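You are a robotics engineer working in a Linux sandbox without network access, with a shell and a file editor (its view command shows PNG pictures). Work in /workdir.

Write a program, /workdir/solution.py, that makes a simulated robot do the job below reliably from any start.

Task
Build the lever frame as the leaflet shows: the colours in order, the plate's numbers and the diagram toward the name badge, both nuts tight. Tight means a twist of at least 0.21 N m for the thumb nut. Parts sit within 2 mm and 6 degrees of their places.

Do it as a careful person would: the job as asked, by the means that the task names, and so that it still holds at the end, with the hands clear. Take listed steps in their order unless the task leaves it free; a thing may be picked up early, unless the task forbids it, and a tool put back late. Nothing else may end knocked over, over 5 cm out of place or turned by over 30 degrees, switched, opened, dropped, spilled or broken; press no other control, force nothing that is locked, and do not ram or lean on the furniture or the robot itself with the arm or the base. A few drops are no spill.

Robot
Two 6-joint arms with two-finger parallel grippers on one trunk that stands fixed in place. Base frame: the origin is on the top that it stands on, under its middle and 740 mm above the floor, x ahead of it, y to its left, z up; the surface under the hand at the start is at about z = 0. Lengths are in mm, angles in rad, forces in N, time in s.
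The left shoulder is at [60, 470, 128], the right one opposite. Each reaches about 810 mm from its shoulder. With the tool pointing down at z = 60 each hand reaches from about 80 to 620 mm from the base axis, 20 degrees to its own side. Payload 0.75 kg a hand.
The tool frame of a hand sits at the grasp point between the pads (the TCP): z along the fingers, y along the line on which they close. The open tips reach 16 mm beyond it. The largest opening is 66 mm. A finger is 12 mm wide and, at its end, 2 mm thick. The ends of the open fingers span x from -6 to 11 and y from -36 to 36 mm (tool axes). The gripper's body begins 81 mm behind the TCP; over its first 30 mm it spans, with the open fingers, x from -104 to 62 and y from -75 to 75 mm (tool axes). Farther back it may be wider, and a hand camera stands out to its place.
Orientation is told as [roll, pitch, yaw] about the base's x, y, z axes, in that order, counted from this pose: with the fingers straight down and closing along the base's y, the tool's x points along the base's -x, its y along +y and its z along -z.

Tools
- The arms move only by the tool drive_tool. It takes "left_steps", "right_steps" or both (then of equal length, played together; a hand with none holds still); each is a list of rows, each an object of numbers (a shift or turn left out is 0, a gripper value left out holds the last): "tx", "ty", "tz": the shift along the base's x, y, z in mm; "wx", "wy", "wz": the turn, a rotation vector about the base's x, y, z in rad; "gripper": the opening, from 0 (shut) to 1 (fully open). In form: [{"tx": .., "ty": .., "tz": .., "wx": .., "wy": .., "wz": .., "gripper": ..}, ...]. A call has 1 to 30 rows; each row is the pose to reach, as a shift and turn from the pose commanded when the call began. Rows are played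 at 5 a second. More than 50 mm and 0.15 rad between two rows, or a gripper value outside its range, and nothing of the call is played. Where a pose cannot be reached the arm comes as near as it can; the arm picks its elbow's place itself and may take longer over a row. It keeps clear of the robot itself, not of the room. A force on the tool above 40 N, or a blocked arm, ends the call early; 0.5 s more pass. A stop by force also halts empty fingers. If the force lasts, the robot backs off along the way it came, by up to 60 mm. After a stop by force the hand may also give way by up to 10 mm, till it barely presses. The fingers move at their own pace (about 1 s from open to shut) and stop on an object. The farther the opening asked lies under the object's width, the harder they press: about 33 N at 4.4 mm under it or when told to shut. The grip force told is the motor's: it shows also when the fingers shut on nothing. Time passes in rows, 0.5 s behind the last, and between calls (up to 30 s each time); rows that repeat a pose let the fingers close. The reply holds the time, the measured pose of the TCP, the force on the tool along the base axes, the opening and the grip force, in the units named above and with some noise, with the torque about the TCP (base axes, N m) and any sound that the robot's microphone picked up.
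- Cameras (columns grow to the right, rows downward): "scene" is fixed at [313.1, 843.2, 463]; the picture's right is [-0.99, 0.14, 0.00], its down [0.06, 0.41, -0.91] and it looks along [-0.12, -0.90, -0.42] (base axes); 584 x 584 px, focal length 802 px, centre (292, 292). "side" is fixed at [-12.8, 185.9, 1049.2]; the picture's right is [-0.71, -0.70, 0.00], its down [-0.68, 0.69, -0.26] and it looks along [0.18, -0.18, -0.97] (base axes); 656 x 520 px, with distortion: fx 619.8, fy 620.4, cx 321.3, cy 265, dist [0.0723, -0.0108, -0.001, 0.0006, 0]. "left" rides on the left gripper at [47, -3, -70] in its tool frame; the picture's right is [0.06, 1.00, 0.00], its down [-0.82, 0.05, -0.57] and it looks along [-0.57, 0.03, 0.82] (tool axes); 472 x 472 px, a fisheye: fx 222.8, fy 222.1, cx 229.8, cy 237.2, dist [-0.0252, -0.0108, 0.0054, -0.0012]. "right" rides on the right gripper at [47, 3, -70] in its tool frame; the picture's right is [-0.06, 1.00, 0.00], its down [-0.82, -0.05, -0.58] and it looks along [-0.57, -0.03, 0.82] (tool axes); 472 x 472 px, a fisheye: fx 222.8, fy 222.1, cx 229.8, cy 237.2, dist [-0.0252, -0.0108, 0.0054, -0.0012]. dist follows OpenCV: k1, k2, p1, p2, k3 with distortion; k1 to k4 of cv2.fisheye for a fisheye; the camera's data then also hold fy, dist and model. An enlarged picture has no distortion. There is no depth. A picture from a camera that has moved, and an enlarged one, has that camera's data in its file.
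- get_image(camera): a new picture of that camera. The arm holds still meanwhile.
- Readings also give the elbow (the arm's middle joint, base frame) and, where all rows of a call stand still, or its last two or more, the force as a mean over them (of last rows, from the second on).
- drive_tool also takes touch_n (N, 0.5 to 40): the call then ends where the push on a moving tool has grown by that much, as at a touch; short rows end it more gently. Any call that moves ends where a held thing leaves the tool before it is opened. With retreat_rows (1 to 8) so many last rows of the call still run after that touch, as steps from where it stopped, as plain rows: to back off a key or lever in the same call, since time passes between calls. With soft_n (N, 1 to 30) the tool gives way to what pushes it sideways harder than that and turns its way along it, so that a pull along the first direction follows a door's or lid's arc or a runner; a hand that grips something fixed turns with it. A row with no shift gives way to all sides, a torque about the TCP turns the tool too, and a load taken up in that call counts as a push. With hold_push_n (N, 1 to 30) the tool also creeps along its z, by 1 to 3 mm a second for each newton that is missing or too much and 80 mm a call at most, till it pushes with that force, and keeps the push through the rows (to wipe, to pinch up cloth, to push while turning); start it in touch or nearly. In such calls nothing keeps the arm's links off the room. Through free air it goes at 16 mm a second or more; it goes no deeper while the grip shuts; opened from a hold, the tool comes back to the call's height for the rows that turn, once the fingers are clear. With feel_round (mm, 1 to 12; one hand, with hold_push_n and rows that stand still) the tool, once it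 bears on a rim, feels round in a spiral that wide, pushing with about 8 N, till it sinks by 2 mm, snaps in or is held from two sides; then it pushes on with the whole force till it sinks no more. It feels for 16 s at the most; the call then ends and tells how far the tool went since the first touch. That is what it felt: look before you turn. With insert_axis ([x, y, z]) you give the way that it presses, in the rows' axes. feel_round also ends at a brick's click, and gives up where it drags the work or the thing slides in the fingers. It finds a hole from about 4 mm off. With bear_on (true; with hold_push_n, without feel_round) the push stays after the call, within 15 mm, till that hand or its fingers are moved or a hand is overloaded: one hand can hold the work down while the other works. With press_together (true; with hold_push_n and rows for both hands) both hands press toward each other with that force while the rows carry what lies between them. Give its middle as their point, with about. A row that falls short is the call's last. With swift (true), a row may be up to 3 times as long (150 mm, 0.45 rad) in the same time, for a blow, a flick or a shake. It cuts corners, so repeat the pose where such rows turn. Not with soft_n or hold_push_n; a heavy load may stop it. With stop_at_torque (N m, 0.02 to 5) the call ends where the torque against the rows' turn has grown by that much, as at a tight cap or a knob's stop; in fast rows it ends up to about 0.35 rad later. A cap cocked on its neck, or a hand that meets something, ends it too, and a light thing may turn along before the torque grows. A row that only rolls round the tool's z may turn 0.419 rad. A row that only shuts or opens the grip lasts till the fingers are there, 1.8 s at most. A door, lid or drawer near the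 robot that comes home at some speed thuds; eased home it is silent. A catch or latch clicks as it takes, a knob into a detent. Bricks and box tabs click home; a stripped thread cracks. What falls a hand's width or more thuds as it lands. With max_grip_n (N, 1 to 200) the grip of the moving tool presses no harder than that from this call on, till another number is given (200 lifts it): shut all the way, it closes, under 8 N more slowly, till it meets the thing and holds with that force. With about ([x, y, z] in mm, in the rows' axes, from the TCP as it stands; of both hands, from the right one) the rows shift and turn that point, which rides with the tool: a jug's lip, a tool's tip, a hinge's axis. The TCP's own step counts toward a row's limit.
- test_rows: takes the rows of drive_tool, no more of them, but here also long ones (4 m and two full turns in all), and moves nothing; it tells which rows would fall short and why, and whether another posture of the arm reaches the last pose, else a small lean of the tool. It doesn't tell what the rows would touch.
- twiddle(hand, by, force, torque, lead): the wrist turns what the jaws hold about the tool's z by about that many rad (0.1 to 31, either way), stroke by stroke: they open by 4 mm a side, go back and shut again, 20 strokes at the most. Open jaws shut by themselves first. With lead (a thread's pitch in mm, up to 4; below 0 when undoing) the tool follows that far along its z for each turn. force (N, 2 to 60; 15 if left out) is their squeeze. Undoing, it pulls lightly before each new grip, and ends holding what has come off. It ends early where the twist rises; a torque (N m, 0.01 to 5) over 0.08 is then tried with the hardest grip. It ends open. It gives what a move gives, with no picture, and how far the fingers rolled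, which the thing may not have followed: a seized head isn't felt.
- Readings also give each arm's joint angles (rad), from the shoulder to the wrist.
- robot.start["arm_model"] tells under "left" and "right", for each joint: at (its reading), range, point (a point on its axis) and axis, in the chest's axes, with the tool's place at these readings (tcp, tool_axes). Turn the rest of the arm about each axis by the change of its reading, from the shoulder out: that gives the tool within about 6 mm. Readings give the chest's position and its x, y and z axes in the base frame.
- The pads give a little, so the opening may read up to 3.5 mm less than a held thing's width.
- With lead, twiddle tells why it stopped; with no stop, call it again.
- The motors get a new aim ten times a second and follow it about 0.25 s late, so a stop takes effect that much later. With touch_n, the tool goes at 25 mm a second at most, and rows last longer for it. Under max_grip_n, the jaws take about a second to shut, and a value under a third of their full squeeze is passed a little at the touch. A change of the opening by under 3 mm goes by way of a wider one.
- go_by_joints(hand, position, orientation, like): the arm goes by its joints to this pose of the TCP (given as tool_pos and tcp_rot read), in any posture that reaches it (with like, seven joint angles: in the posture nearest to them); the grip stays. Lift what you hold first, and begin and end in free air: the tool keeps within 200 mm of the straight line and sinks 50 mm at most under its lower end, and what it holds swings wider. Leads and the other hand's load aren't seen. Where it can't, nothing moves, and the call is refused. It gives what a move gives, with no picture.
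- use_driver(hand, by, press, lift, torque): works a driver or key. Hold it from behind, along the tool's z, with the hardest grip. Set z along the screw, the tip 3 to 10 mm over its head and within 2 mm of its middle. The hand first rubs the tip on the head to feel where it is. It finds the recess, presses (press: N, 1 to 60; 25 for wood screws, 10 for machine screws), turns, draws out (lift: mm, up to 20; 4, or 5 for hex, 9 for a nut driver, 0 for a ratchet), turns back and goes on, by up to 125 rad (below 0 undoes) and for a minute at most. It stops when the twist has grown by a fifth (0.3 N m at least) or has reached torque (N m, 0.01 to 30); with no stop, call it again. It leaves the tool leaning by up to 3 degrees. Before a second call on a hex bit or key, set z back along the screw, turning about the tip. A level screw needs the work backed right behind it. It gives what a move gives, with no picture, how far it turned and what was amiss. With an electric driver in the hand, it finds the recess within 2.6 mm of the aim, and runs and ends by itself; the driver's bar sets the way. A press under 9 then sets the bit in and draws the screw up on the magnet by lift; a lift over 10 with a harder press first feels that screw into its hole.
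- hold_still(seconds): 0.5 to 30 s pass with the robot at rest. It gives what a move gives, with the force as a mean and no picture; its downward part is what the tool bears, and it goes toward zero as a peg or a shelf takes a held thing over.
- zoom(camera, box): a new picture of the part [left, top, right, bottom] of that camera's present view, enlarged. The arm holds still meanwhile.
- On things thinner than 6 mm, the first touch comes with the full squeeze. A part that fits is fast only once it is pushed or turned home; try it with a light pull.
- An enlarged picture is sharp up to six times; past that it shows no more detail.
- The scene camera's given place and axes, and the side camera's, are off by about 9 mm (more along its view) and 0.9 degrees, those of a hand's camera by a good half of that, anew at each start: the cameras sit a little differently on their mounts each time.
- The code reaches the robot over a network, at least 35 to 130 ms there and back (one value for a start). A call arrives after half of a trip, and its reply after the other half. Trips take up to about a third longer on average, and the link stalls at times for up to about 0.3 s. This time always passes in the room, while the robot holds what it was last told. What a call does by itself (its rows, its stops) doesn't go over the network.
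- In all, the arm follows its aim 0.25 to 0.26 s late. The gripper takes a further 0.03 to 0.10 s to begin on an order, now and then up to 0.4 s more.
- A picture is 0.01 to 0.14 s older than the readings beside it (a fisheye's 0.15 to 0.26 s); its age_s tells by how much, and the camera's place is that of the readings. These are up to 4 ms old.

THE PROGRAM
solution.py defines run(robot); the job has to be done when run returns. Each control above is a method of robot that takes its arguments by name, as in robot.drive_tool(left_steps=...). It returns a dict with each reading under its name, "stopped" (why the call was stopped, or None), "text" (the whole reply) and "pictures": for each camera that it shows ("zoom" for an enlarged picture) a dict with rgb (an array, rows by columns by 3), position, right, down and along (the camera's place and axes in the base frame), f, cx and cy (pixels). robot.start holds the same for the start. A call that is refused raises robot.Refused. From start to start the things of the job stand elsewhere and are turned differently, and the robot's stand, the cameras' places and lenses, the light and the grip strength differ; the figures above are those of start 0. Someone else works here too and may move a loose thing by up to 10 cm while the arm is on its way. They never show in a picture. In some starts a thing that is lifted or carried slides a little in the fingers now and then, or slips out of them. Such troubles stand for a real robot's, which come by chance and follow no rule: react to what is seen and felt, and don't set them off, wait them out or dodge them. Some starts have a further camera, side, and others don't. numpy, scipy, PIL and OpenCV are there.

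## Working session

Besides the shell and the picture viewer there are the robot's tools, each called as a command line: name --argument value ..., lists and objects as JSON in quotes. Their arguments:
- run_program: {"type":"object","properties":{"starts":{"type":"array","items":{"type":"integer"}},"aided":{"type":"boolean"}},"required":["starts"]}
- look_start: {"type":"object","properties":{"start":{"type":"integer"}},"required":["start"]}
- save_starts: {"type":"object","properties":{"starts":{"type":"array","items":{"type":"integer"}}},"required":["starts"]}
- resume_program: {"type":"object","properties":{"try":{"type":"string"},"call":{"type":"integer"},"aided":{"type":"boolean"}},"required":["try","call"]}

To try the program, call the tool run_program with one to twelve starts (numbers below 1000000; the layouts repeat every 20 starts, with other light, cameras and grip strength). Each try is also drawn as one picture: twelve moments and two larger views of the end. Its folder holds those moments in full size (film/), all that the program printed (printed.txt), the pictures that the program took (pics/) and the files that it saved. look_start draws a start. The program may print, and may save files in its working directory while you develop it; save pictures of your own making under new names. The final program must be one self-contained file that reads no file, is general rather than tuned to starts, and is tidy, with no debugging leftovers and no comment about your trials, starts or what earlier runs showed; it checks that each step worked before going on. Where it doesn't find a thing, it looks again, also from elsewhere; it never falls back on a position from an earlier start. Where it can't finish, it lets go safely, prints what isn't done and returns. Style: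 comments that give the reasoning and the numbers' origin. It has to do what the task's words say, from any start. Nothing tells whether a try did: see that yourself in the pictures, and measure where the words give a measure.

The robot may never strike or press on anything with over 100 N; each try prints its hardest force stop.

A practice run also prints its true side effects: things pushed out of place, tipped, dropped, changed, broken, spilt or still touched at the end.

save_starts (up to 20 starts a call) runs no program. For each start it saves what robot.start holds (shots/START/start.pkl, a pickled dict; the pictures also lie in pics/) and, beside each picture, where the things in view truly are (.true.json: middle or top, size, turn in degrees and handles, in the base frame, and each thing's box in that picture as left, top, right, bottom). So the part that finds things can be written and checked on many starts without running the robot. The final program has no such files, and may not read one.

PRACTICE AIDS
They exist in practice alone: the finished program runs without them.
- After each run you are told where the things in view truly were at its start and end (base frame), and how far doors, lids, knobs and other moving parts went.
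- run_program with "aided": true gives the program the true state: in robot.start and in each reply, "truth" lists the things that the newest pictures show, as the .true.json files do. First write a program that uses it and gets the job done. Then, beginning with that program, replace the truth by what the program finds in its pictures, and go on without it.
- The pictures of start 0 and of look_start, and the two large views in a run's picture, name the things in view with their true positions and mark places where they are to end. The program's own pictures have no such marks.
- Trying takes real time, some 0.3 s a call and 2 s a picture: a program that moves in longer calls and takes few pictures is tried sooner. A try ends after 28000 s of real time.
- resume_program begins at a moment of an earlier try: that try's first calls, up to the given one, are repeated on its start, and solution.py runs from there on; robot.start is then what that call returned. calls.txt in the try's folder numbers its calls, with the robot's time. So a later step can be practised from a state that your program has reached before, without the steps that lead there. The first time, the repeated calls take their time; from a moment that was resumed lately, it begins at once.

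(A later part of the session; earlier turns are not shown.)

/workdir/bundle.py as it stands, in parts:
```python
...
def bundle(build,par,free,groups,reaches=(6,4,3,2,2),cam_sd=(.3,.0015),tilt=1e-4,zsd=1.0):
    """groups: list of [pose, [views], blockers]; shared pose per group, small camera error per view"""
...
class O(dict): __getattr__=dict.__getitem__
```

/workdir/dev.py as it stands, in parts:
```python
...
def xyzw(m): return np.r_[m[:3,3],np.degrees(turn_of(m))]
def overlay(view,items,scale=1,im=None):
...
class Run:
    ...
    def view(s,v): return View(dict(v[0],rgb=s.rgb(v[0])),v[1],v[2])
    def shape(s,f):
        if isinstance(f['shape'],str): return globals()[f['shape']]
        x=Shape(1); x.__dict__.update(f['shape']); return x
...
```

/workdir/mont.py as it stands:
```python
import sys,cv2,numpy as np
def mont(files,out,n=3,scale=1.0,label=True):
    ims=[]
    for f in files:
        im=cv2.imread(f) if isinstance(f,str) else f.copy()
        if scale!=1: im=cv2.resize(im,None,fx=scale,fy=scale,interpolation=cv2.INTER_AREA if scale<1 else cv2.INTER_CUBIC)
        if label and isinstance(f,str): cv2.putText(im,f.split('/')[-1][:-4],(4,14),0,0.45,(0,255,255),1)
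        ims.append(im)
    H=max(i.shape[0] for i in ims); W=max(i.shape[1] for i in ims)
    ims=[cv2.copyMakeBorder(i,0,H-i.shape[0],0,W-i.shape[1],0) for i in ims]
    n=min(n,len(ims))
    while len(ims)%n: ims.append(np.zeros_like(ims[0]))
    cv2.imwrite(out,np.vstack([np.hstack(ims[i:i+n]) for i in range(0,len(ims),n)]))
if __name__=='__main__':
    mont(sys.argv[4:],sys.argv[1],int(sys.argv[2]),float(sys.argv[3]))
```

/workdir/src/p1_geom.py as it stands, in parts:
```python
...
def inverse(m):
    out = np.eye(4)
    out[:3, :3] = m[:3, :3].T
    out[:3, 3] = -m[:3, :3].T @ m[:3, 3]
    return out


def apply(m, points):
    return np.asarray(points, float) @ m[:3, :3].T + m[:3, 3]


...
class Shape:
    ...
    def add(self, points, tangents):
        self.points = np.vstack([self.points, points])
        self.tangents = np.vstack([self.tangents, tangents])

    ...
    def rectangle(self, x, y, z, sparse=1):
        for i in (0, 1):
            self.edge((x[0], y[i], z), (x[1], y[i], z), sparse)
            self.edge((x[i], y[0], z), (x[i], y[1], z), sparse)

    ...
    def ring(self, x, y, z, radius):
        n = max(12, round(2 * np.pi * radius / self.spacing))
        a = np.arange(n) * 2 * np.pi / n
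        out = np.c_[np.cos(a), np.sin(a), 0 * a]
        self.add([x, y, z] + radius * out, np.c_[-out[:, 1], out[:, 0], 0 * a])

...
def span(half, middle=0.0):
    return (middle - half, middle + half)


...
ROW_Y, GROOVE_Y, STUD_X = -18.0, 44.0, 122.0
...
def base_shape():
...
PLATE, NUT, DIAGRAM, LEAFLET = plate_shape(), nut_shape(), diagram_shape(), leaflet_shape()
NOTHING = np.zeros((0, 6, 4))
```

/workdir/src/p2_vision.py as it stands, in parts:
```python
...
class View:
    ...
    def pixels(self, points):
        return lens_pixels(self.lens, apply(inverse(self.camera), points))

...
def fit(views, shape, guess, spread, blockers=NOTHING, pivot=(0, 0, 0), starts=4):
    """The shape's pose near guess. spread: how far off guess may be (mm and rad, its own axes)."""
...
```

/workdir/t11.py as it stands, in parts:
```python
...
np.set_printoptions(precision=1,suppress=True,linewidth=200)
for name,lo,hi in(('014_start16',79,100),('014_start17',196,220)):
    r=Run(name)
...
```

View /workdir/v/a.png

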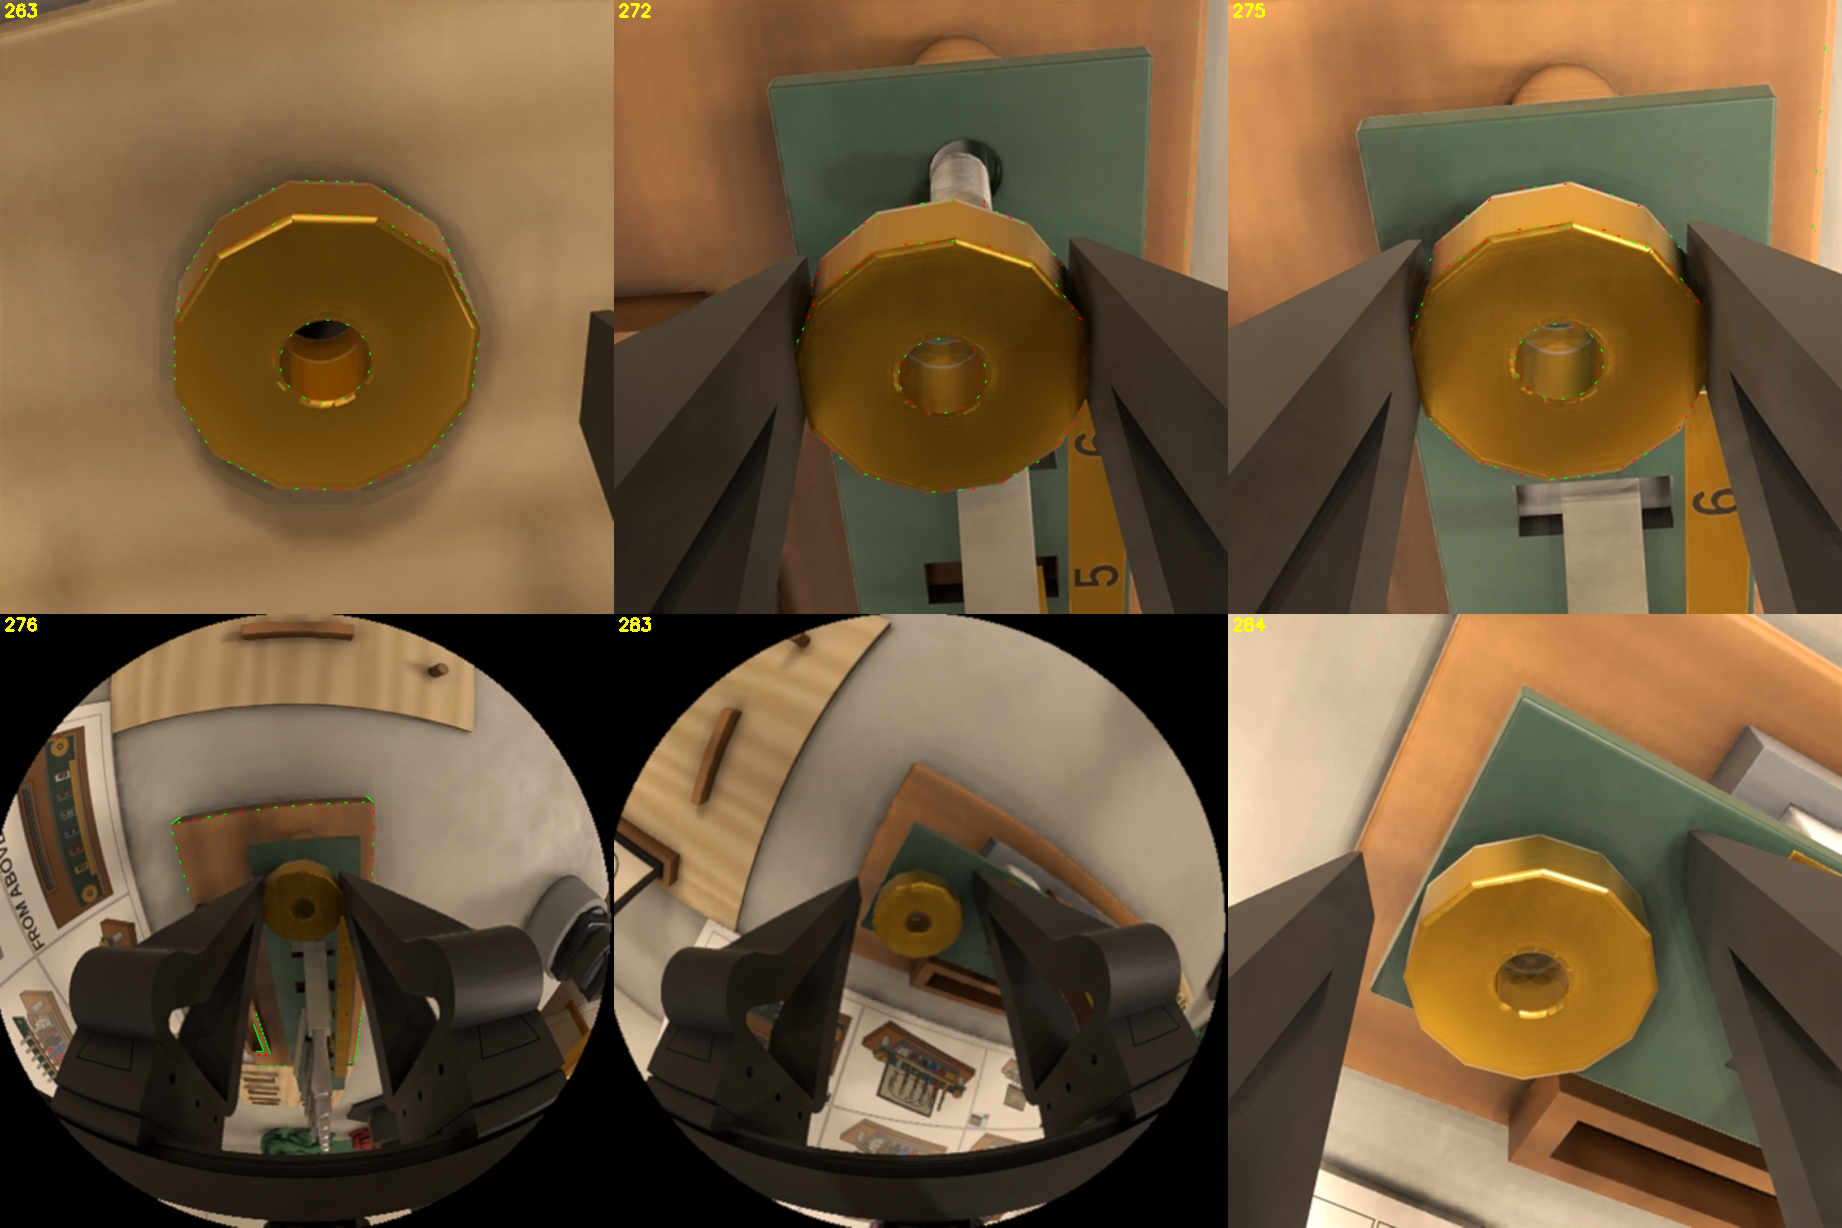

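```bash
cd /workdir && python3 - <<'E'
from dev import *
r=Run('020_start17'); ims=[]
F=[f for f in r.fits if f['shape']=='NUT' and f['n']>270]; g0=None
for f in F:
    v=r.view(f['views'][0]); l=[l for l in r.looks if l['n']==f['views'][0][0]['call']][0]
    if g0 is None: g0=inverse(l['tool'])@f['guess']
    for tilt in(.03,.01):
        x=fit([v],NUT,l['tool']@g0,[1,.4,1,.007,tilt,.15],f['blockers'],f['pivot'],starts=6)
        print(xyzw(inverse(l['tool']@g0)@x.pose),round(x.support,2),'was',xyzw(inverse(l['tool']@g0)@f['pose']))
    ims.append(overlay(v,[(NUT,x.pose,NOTHING)],2))
mont(ims,'v/a.png',2); print('ok')
E
```

```text
[ 1.49 -0.01  0.43  0.05 -0.2   5.99] 0.81 was [ 1.54 -0.08  0.44 -0.26 -0.43  0.62]
[ 1.49 -0.01  0.44  0.06 -0.17  5.96] 0.81 was [ 1.54 -0.08  0.44 -0.26 -0.43  0.62]
[ 1.53  0.02  0.38  0.19 -0.3   6.02] 0.87 was [ 1.29 -0.13  0.74 -0.44 -0.15  1.43]
[ 1.52  0.02  0.39  0.21 -0.24  6.03] 0.87 was [ 1.29 -0.13  0.74 -0.44 -0.15  1.43]
ok
```

```bash
cd /workdir && cat > b5.py <<'E'
from bundle import *
def base(p):
    p=O(p); s=base_shape(); s.spacing=5
    t=Shape(5); t.rectangle(span(p.fx),span(p.fy),p.fz,1.5); s.add(t.points,t.tangents)
    t=Shape(1.2)
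    for x in(-STUD_X,STUD_X): t.ring(x,ROW_Y,p.sz,p.sr); t.ring(x,ROW_Y,p.cz,3.95)
    s.add(t.points,t.tangents); return s
par=dict(fx=144.6,fy=59.7,fz=.4,sz=72,sr=3.1,cz=71.1)
G=[]
for name in('014_start17','014_start16'):
    r=Run(name)
    for f in r.fits:
        if f['shape']=='BASE' and f['views'][0][0]['cam']=='zoom' and (f['n'] in(185,213) or f['n']<52 or 140<f['n']<165): G.append([f['pose'],[r.view(f['views'][0])],f['blockers']])
print(len(G))
par,_,J=bundle(base,par,list(par),G,(4,3,3,2,2),tilt=.002,zsd=.5)
ims=[overlay(v,[(s,p,b)],3) for v,s,p,b in J]
def crop(i,pt):
    v,s,p,b=J[i]; c=(v.pixels(apply(p,[pt]))[0]*3).astype(int); x,y=np.clip(c-220,0,ims[i].shape[0]-440); return ims[i][y:y+440,x:x+440]
print([j[0].lens['call'] for j in J])
mont([crop(0,(-122,-18,60)),crop(2,(122,-18,60)),crop(4,(-145,-50,10)),crop(5,(145,50,10)),crop(6,(-122,-18,60)),crop(8,(122,-18,60)),crop(5,(145,-18,10)),crop(0,(-100,-60,10))],'v/a.png',4); print('ok')
E
python3 b5.py
```

```text
10
fx=143.47(0.26) fy=59.17(0.13) fz=-7.59(1.72) sz=71.94(0.10) sr=2.96(0.02) cz=70.41(0.11) | med 0.21
  z [np.float64(0.04), np.float64(0.29), np.float64(-0.13), np.float64(0.79), np.float64(0.07), np.float64(0.77), np.float64(-0.09), np.float64(0.43), np.float64(-0.14), np.float64(-0.09)]
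[46, 49, 145, 150, 185, 213, 46, 143, 156, 163]
ok
```

```bash
cd /workdir && ls && ls src runs && cat build.py && cat src/p1_geom.py
```

```text
b1.py
b2.py
b3.py
b4.py
b5.py
base_fit.pkl
build.py
bundle.py
dev.py
fitbase.py
fitbase2.py
fitfing.py
fitkin.py
fitlever.py
lib0.py
mont.py
obs0.5.pkl
obs0.pkl
pics
poses_v.pkl
runs
shots
solution.py
src
start0
starts.txt
t1.py
t10.py
t11.py
t12.py
t13.py
t14.py
t15.py
t2.py
t3.py
t4.py
t5.py
t6.py
t7.py
t8.py
t9.py
v
vis0.py
runs:
002_start13
003_start13
004_start15
004_start4
005_start13
006_start13
006_start2
007_start13
008_start0
008_start1
008_start3
008_start5
009_start1
009_start5
010_start6
010_start7
011_start8
011_start9
012_start10
012_start11
013_start16
014_start16
014_start17
015_start12
015_start16
016_start12
017_start12
018_start17
019_start17
020_start17

src:
dev_a.py
dev_b.py
dev_c.py
dev_close.py
dev_lever.py
dev_settle.py
dev_small.py
dev_survey.py
hooks.py
p1_geom.py
p2_vision.py
p3_arm.py
p4_job.py
p5_steps.py
"""python3 build.py            -> final solution.py
   python3 build.py X [ckpt]   -> dev build with hooks + src/dev_X.py (ckpt: a pickle to embed as CKPT)"""
import sys,glob,base64,zlib
parts=[open(f).read() for f in sorted(glob.glob('/workdir/src/p[0-9]*.py'))]
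if len(sys.argv)>1:
    parts.append(open('/workdir/src/hooks.py').read())
    if len(sys.argv)>2: parts.append('CKPT=%r\n'%base64.b64encode(zlib.compress(open(sys.argv[2],'rb').read())))
    parts.append(open(f'/workdir/src/dev_{sys.argv[1]}.py').read())
src='\n'.join(parts); compile(src,'solution.py','exec'); open('/workdir/solution.py','w').write(src); print(len(src.splitlines()),'lines')
import functools

import cv2
import numpy as np
from scipy.optimize import least_squares, linear_sum_assignment
from scipy.sparse.csgraph import dijkstra

# ----------------------------------------------------------------------------------------------
# Poses (4 x 4 matrices, mm)
# ----------------------------------------------------------------------------------------------


def unit(v):
    return v / np.linalg.norm(v, axis=-1, keepdims=True)


def pose(shift=(0, 0, 0), turn=(0, 0, 0)):
    """A turn (rotation vector) followed by a shift."""
    m = np.eye(4)
    m[:3, :3] = cv2.Rodrigues(np.array(turn, float))[0]
    m[:3, 3] = shift
    return m


def standing(x, y, z, yaw=0.0):
    return pose((x, y, z), (0, 0, yaw))


def inverse(m):
    out = np.eye(4)
    out[:3, :3] = m[:3, :3].T
    out[:3, 3] = -m[:3, :3].T @ m[:3, 3]
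    return out


def apply(m, points):
    return np.asarray(points, float) @ m[:3, :3].T + m[:3, 3]


def turn_of(m):
    r = m[:3, :3]
    axis = np.array([r[2, 1] - r[1, 2], r[0, 2] - r[2, 0], r[1, 0] - r[0, 1]]) / 2
    sine, cosine = np.linalg.norm(axis), (np.trace(r) - 1) / 2
    if cosine < -0.99:
        return cv2.Rodrigues(np.ascontiguousarray(r))[0].ravel()
    return axis * np.arctan2(sine, cosine) / sine if sine > 1e-12 else axis


def difference(a, b):
    """The shift and the turn, in outer axes, that lead from pose b to pose a."""
    return np.r_[a[:3, 3] - b[:3, 3], turn_of(a @ inverse(b))]


def moved(m, step):
    """The inverse of difference: pose m shifted, and turned about its own origin."""
    out = pose(turn=step[3:]) @ m
    out[:3, 3] = m[:3, 3] + step[:3]
    return out


def raised(m, height):
    return pose((0, 0, height)) @ m


def yaw_of(m):
    return np.arctan2(m[1, 0], m[0, 0])


def tilt_of(m):
    return np.arccos(np.clip(m[2, 2], -1, 1))


def wrap(angle, period=2 * np.pi):
    return (angle + period / 2) % period - period / 2


def from_axes(x, y, z, origin):
    u, _, v = np.linalg.svd(np.array([x, y, z], float).T)
    m = pose(origin)
    m[:3, :3] = u @ v
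    return m


# ----------------------------------------------------------------------------------------------
# Shapes: the edges that a camera sees of a thing, and the solids that hide what lies behind it
# ----------------------------------------------------------------------------------------------

class Shape:
    def __init__(self, spacing):
        self.spacing = spacing                 # mm between two samples on an edge
        self.points = np.zeros((0, 3))
        self.tangents = np.zeros((0, 3))
        self.tubes = []                        # round bodies, whose outline depends on the view
        self.solids = np.zeros((0, 6, 4))      # six planes each; inside, n . p + d < 0
        self.hull = np.zeros((0, 3))           # points on the solids' edges, to measure clearance

    def add(self, points, tangents):
        self.points = np.vstack([self.points, points])
        self.tangents = np.vstack([self.tangents, tangents])

    def edge(self, a, b, sparse=1):
        a, b = np.array(a, float), np.array(b, float)
        length = np.linalg.norm(b - a)
        n = max(1, round(length / self.spacing / sparse))
        end = min(0.2, 1.0 / length)           # corners are blurred, so samples keep off them
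        t = end + (1 - 2 * end) * (np.arange(n) + 0.5) / n
        self.add(a + t[:, None] * (b - a), np.tile((b - a) / length, (n, 1)))

    def rectangle(self, x, y, z, sparse=1):
        for i in (0, 1):
            self.edge((x[0], y[i], z), (x[1], y[i], z), sparse)
            self.edge((x[i], y[0], z), (x[i], y[1], z), sparse)

    def posts(self, x, y, z):
        for a in x:
            for b in y:
                self.edge((a, b, z[0]), (a, b, z[1]))

    def solid(self, x, y, z, x_top=None, y_top=None):
        """A box, or a tapering one if its far end spans x_top and y_top."""
        planes = [(0, 0, -1, z[0]), (0, 0, 1, -z[1])]
        for axis, low, high in ((0, x, x_top or x), (1, y, y_top or y)):
            for i, sign in ((0, -1), (1, 1)):
                slope = (high[i] - low[i]) / (z[1] - z[0])
                plane = np.array([0, 0, -slope, slope * z[0] - low[i]])
                plane[axis] = 1
                planes.append(sign * plane / np.hypot(1, slope))
        self.solids = np.concatenate([self.solids, [planes]])
        ends = ((x, y, z[0]), (x_top or x, y_top or y, z[1]))
        ends = np.array([[(u[i], v[j], w) for i, j in ((0, 0), (0, 1), (1, 1), (1, 0))] for u, v, w in ends])
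        for a, b in zip(np.vstack([*ends, ends[0]]), np.vstack([*np.roll(ends, 1, 1), ends[1]])):
            self.hull = np.vstack([self.hull, np.linspace(a, b, 2 + int(np.linalg.norm(b - a) / 15))])
        self.hull = np.unique(self.hull.round(3), axis=0)

    def box(self, x, y, z, foot=True, sparse=1):
        self.rectangle(x, y, z[1], sparse)
        self.posts(x, y, z)
        if foot:
            self.rectangle(x, y, z[0], sparse)
        self.solid(x, y, z)

    def ring(self, x, y, z, radius):
        n = max(12, round(2 * np.pi * radius / self.spacing))
        a = np.arange(n) * 2 * np.pi / n
        out = np.c_[np.cos(a), np.sin(a), 0 * a]
        self.add([x, y, z] + radius * out, np.c_[-out[:, 1], out[:, 0], 0 * a])

    def round_solid(self, x, y, z, radius):
        """Squares with their corners on the circle stand in for a cylinder."""
        for a in np.arange(4) * np.pi / 8:
            square = Shape(1)
            side = (-0.707 * radius, 0.707 * radius)
            square.solid(side, side, z)
            self.solids = np.concatenate([self.solids, square.solids_at(standing(x, y, 0, a))])
            self.hull = np.vstack([self.hull, apply(standing(x, y, 0, a), square.hull)])

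    def tube(self, x, y, z, radius):
        self.tubes.append((x, y, z, radius))

    def solids_at(self, place):
        return self.solids @ inverse(place)

    def samples(self, eye):
        """Points on the edges and the edges' directions, for an eye at this place."""
        points, tangents = [self.points], [self.tangents]
        for x, y, z, radius in self.tubes:
            away = max(np.hypot(eye[0] - x, eye[1] - y), 1e-6)
            if away < 1.3 * radius:
                away = np.nan                  # seen end-on, a tube has no sides
            n = max(2, round((z[1] - z[0]) / self.spacing))
            heights = z[0] + (z[1] - z[0]) * (np.arange(n) + 0.5) / n
            for sign in (-1, 1):
                a = np.arctan2(eye[1] - y, eye[0] - x) + sign * np.arccos(radius / away)
                spot = np.tile([x + radius * np.cos(a), y + radius * np.sin(a)], (n, 1))
                points.append(np.c_[spot, heights])
                tangents.append(np.tile([0.0, 0.0, 1.0], (n, 1)))
        return np.vstack(points), np.vstack(tangents)


def hidden(eye, points, solids):
    """Which points lie behind a solid. Solids shrink by 0.15 mm so as not to hide their own edges."""
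    if not len(solids):
        return np.zeros(len(points), bool)
    start = (solids[..., :3] @ eye + solids[..., 3] + 0.15)[..., None]
    rate = solids[..., :3] @ (points - eye).T
    t = -start / np.where(np.abs(rate) < 1e-9, 1e-9, rate)
    enters = np.where(rate < 0, t, 0).max(1)
    leaves = np.where(rate >= 0, t, 1).min(1)
    return (enters < leaves).any(0)


def clearance(shape, place, other, other_place):
    """The gap between two shapes; below zero they cut into each other."""
    between = inverse(other_place) @ place
    gaps = []
    for points, body in ((apply(between, shape.hull), other), (apply(inverse(between), other.hull), shape)):
        # Only the points nearest to the box round the body can matter.
        out = np.maximum(body.hull.min(0) - points, points - body.hull.max(0)).max(1)
        near = points[out < 30]
        if not len(near):
            gaps.append(out.min())
        else:
            beyond = body.solids[..., :3] @ near.T + body.solids[..., 3:]
            gaps.append((np.linalg.norm(beyond.clip(0), axis=1) + beyond.max(1).clip(max=0)).min())
    return min(gaps)


def span(half, middle=0.0):
    return (middle - half, middle + half)


# The kit, measured in enlarged pictures. Every part has its origin under its middle, x along the
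# row of levers (from number 1 to number 6), y away from the name badge and z up.
SLAB_TOP, GRID_TOP, GROOVE_TOP, STUD_TOP = 18.0, 30.0, 32.0, 72.0
ROW_Y, GROOVE_Y, STUD_X = -18.0, 44.0, 122.0
SOCKET_X = [30.0 * (i - 2.5) for i in range(6)]
BLOCK_TOP, STEM_TOP, LEVER_TOP = 34.8, 93.0, 121.0
PILLAR_TOP, PLATE_TOP, NUT_TOP, DIAGRAM_TOP = 34.5, 5.0, 14.0, 108.0
BOARD_TOP, PLATE_REST = 6.0, 18.0


def base_shape():
    s = Shape(5)
    # The slab's edges are rounded, which takes 0.5 mm off its outline.
    s.box(span(144.4), span(59.5), (0, SLAB_TOP - 0.4), foot=False, sparse=2)
    x, y, inner, z = span(94), span(28, ROW_Y), span(22.3, ROW_Y), (SLAB_TOP - 1, GRID_TOP)
    s.rectangle(x, y, GRID_TOP)
    s.rectangle(x, y, SLAB_TOP, sparse=2)
    s.solid(x, (y[0], inner[0]), z)
    s.solid(x, (inner[1], y[1]), z)
    bars = [x[0]]
    for middle in SOCKET_X:
        s.rectangle(span(9.33, middle), inner, GRID_TOP)
        bars += span(9.33, middle)
    for bar in zip(bars[::2], bars[1::2] + [x[1]]):
        s.solid(bar, y, z)
    x, y, z = span(87.9), span(12, GROOVE_Y), (SLAB_TOP - 1, GROOVE_TOP)
    inner_x, inner_y = span(80.4), span(6.4, GROOVE_Y)
    s.rectangle(x, y, GROOVE_TOP, sparse=1.5)
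    s.rectangle(inner_x, inner_y, GROOVE_TOP)
    s.solid(x, (y[0], inner_y[0]), z)
    s.solid(x, (inner_y[1], y[1]), z)
    s.solid((x[0], inner_x[0]), y, z)
    s.solid((inner_x[1], x[1]), y, z)
    for x in (-STUD_X, STUD_X):
        s.tube(x, ROW_Y, (SLAB_TOP + 6, STUD_TOP - 2), 3.95)
        s.round_solid(x, ROW_Y, (SLAB_TOP, STUD_TOP), 3.95)
    return s


def lever_shape():
    s = Shape(2)
    s.box(span(8.9), span(21.8), (0.5, BLOCK_TOP))
    low, high, z = (-8.0, 4.0), (-6.5, 2.5), (BLOCK_TOP, STEM_TOP)
    for x in span(2.95):
        for i in (0, 1):
            s.edge((x, low[i], z[0]), (x, high[i], z[1]), sparse=2)
    s.solid(span(2.95), low, z, y_top=high)
    s.tube(0, -2, (STEM_TOP + 6, LEVER_TOP - 6), 3.1)
    s.solid(span(2.3), (-4.3, 8), (STEM_TOP, LEVER_TOP))               # the handle and its catch
    return s


def pillar_shape():
    s = Shape(1.5)
    s.ring(0, 0, PILLAR_TOP - 0.3, 8.9)
    s.ring(0, 0, PILLAR_TOP - 0.3, 4.65)
    s.ring(0, 0, 0.3, 8.95)
    s.tube(0, 0, (2, PILLAR_TOP - 2), 8.95)
    s.round_solid(0, 0, (0.3, PILLAR_TOP - 0.3), 8.9)
    return s


def plate_shape():
    s = Shape(4)
    s.box(span(135.85), span(24.8), (0, PLATE_TOP), sparse=2)
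    for x in SOCKET_X:
        s.rectangle(span(5.15, x), span(11.95), PLATE_TOP)
    for x in (-STUD_X, STUD_X):
        s.ring(x, 0, PLATE_TOP, 4.75)
    s.rectangle(span(95), (-24, -14), PLATE_TOP + 0.5, sparse=2)        # the strip of numbers
    return s


def nut_shape():
    """Twelve flats, 29 mm across, two of them facing along y; under them is a narrow collar."""
    s = Shape(2)
    for a in (np.arange(12) + 0.5) * np.pi / 6:
        for z in (4.5, NUT_TOP - 0.3):
            s.edge(*[(15 * np.cos(b), 15 * np.sin(b), z) for b in (a, a + np.pi / 6)])
    s.ring(0, 0, NUT_TOP - 0.3, 4.35)
    s.round_solid(0, 0, (4.5, NUT_TOP - 0.3), 14.5)
    return s


def diagram_shape():
    """A thin panel on a thicker foot, with a light card on its face."""
    s = Shape(5)
    s.box(span(79.2), span(2.45), (16, DIAGRAM_TOP), foot=False)
    s.box(span(79.9), span(5.9), (0, 16), sparse=2)
    for x in span(75):
        s.edge((x, -2.5, 18.6), (x, -2.5, 104))
    for z in (18.6, 104):
        s.edge((-75, -2.5, z), (75, -2.5, z))
    return s


def leaflet_shape():
    """In the robot's axes: it leans back behind the work, and is only ever in the way."""
    s = Shape(5)
    s.solid((390, 600), (-180, 280), (0, 266), x_top=(582, 600))
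    return s


def fingers_shape(gap):
    """In tool axes. The tips are 10 mm wide, lie 3.7 mm toward the camera and meet first."""
    s = Shape(1.2)
    for sign in (-1, 1):
        def y(out):
            return sign * (gap / 2 + out)
        s.edge((8.8, y(0), 16), (-1.4, y(0), 16))
        s.edge((8.8, y(1.2), 16), (15.5, y(11.5), -14), sparse=1.3)
        s.edge((-1.4, y(0), 16), (-15.7, y(3.9), -24), sparse=1.8)
        # The solids are a little larger than the fingers, whose blurred rim misleads as well.
        s.solid((-22, 21), sorted((y(4), y(22))), (-34, 17), (-2, 9.4), sorted((y(-0.6), y(1.8))))
        s.solid((-32, 27), sorted((y(4), y(34))), (-90, -30))
    s.solid((-42, 28), span(80), (-120, -80))
    return s


@functools.cache
def hand_shape(gap):
    """The whole hand, as the fixed cameras show it: fingers, rail, fisheye and a second camera."""
    s = fingers_shape(gap)
    s.solid((30, 66), span(14), (-92, -62))
    s.solid((-108, -30), span(27), (-140, -93))
    s.solid(span(35), span(35), (-200, -120))
    return s


BASE, LEVER, PILLAR = base_shape(), lever_shape(), pillar_shape()
PLATE, NUT, DIAGRAM, LEAFLET = plate_shape(), nut_shape(), diagram_shape(), leaflet_shape()
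NOTHING = np.zeros((0, 6, 4))
```

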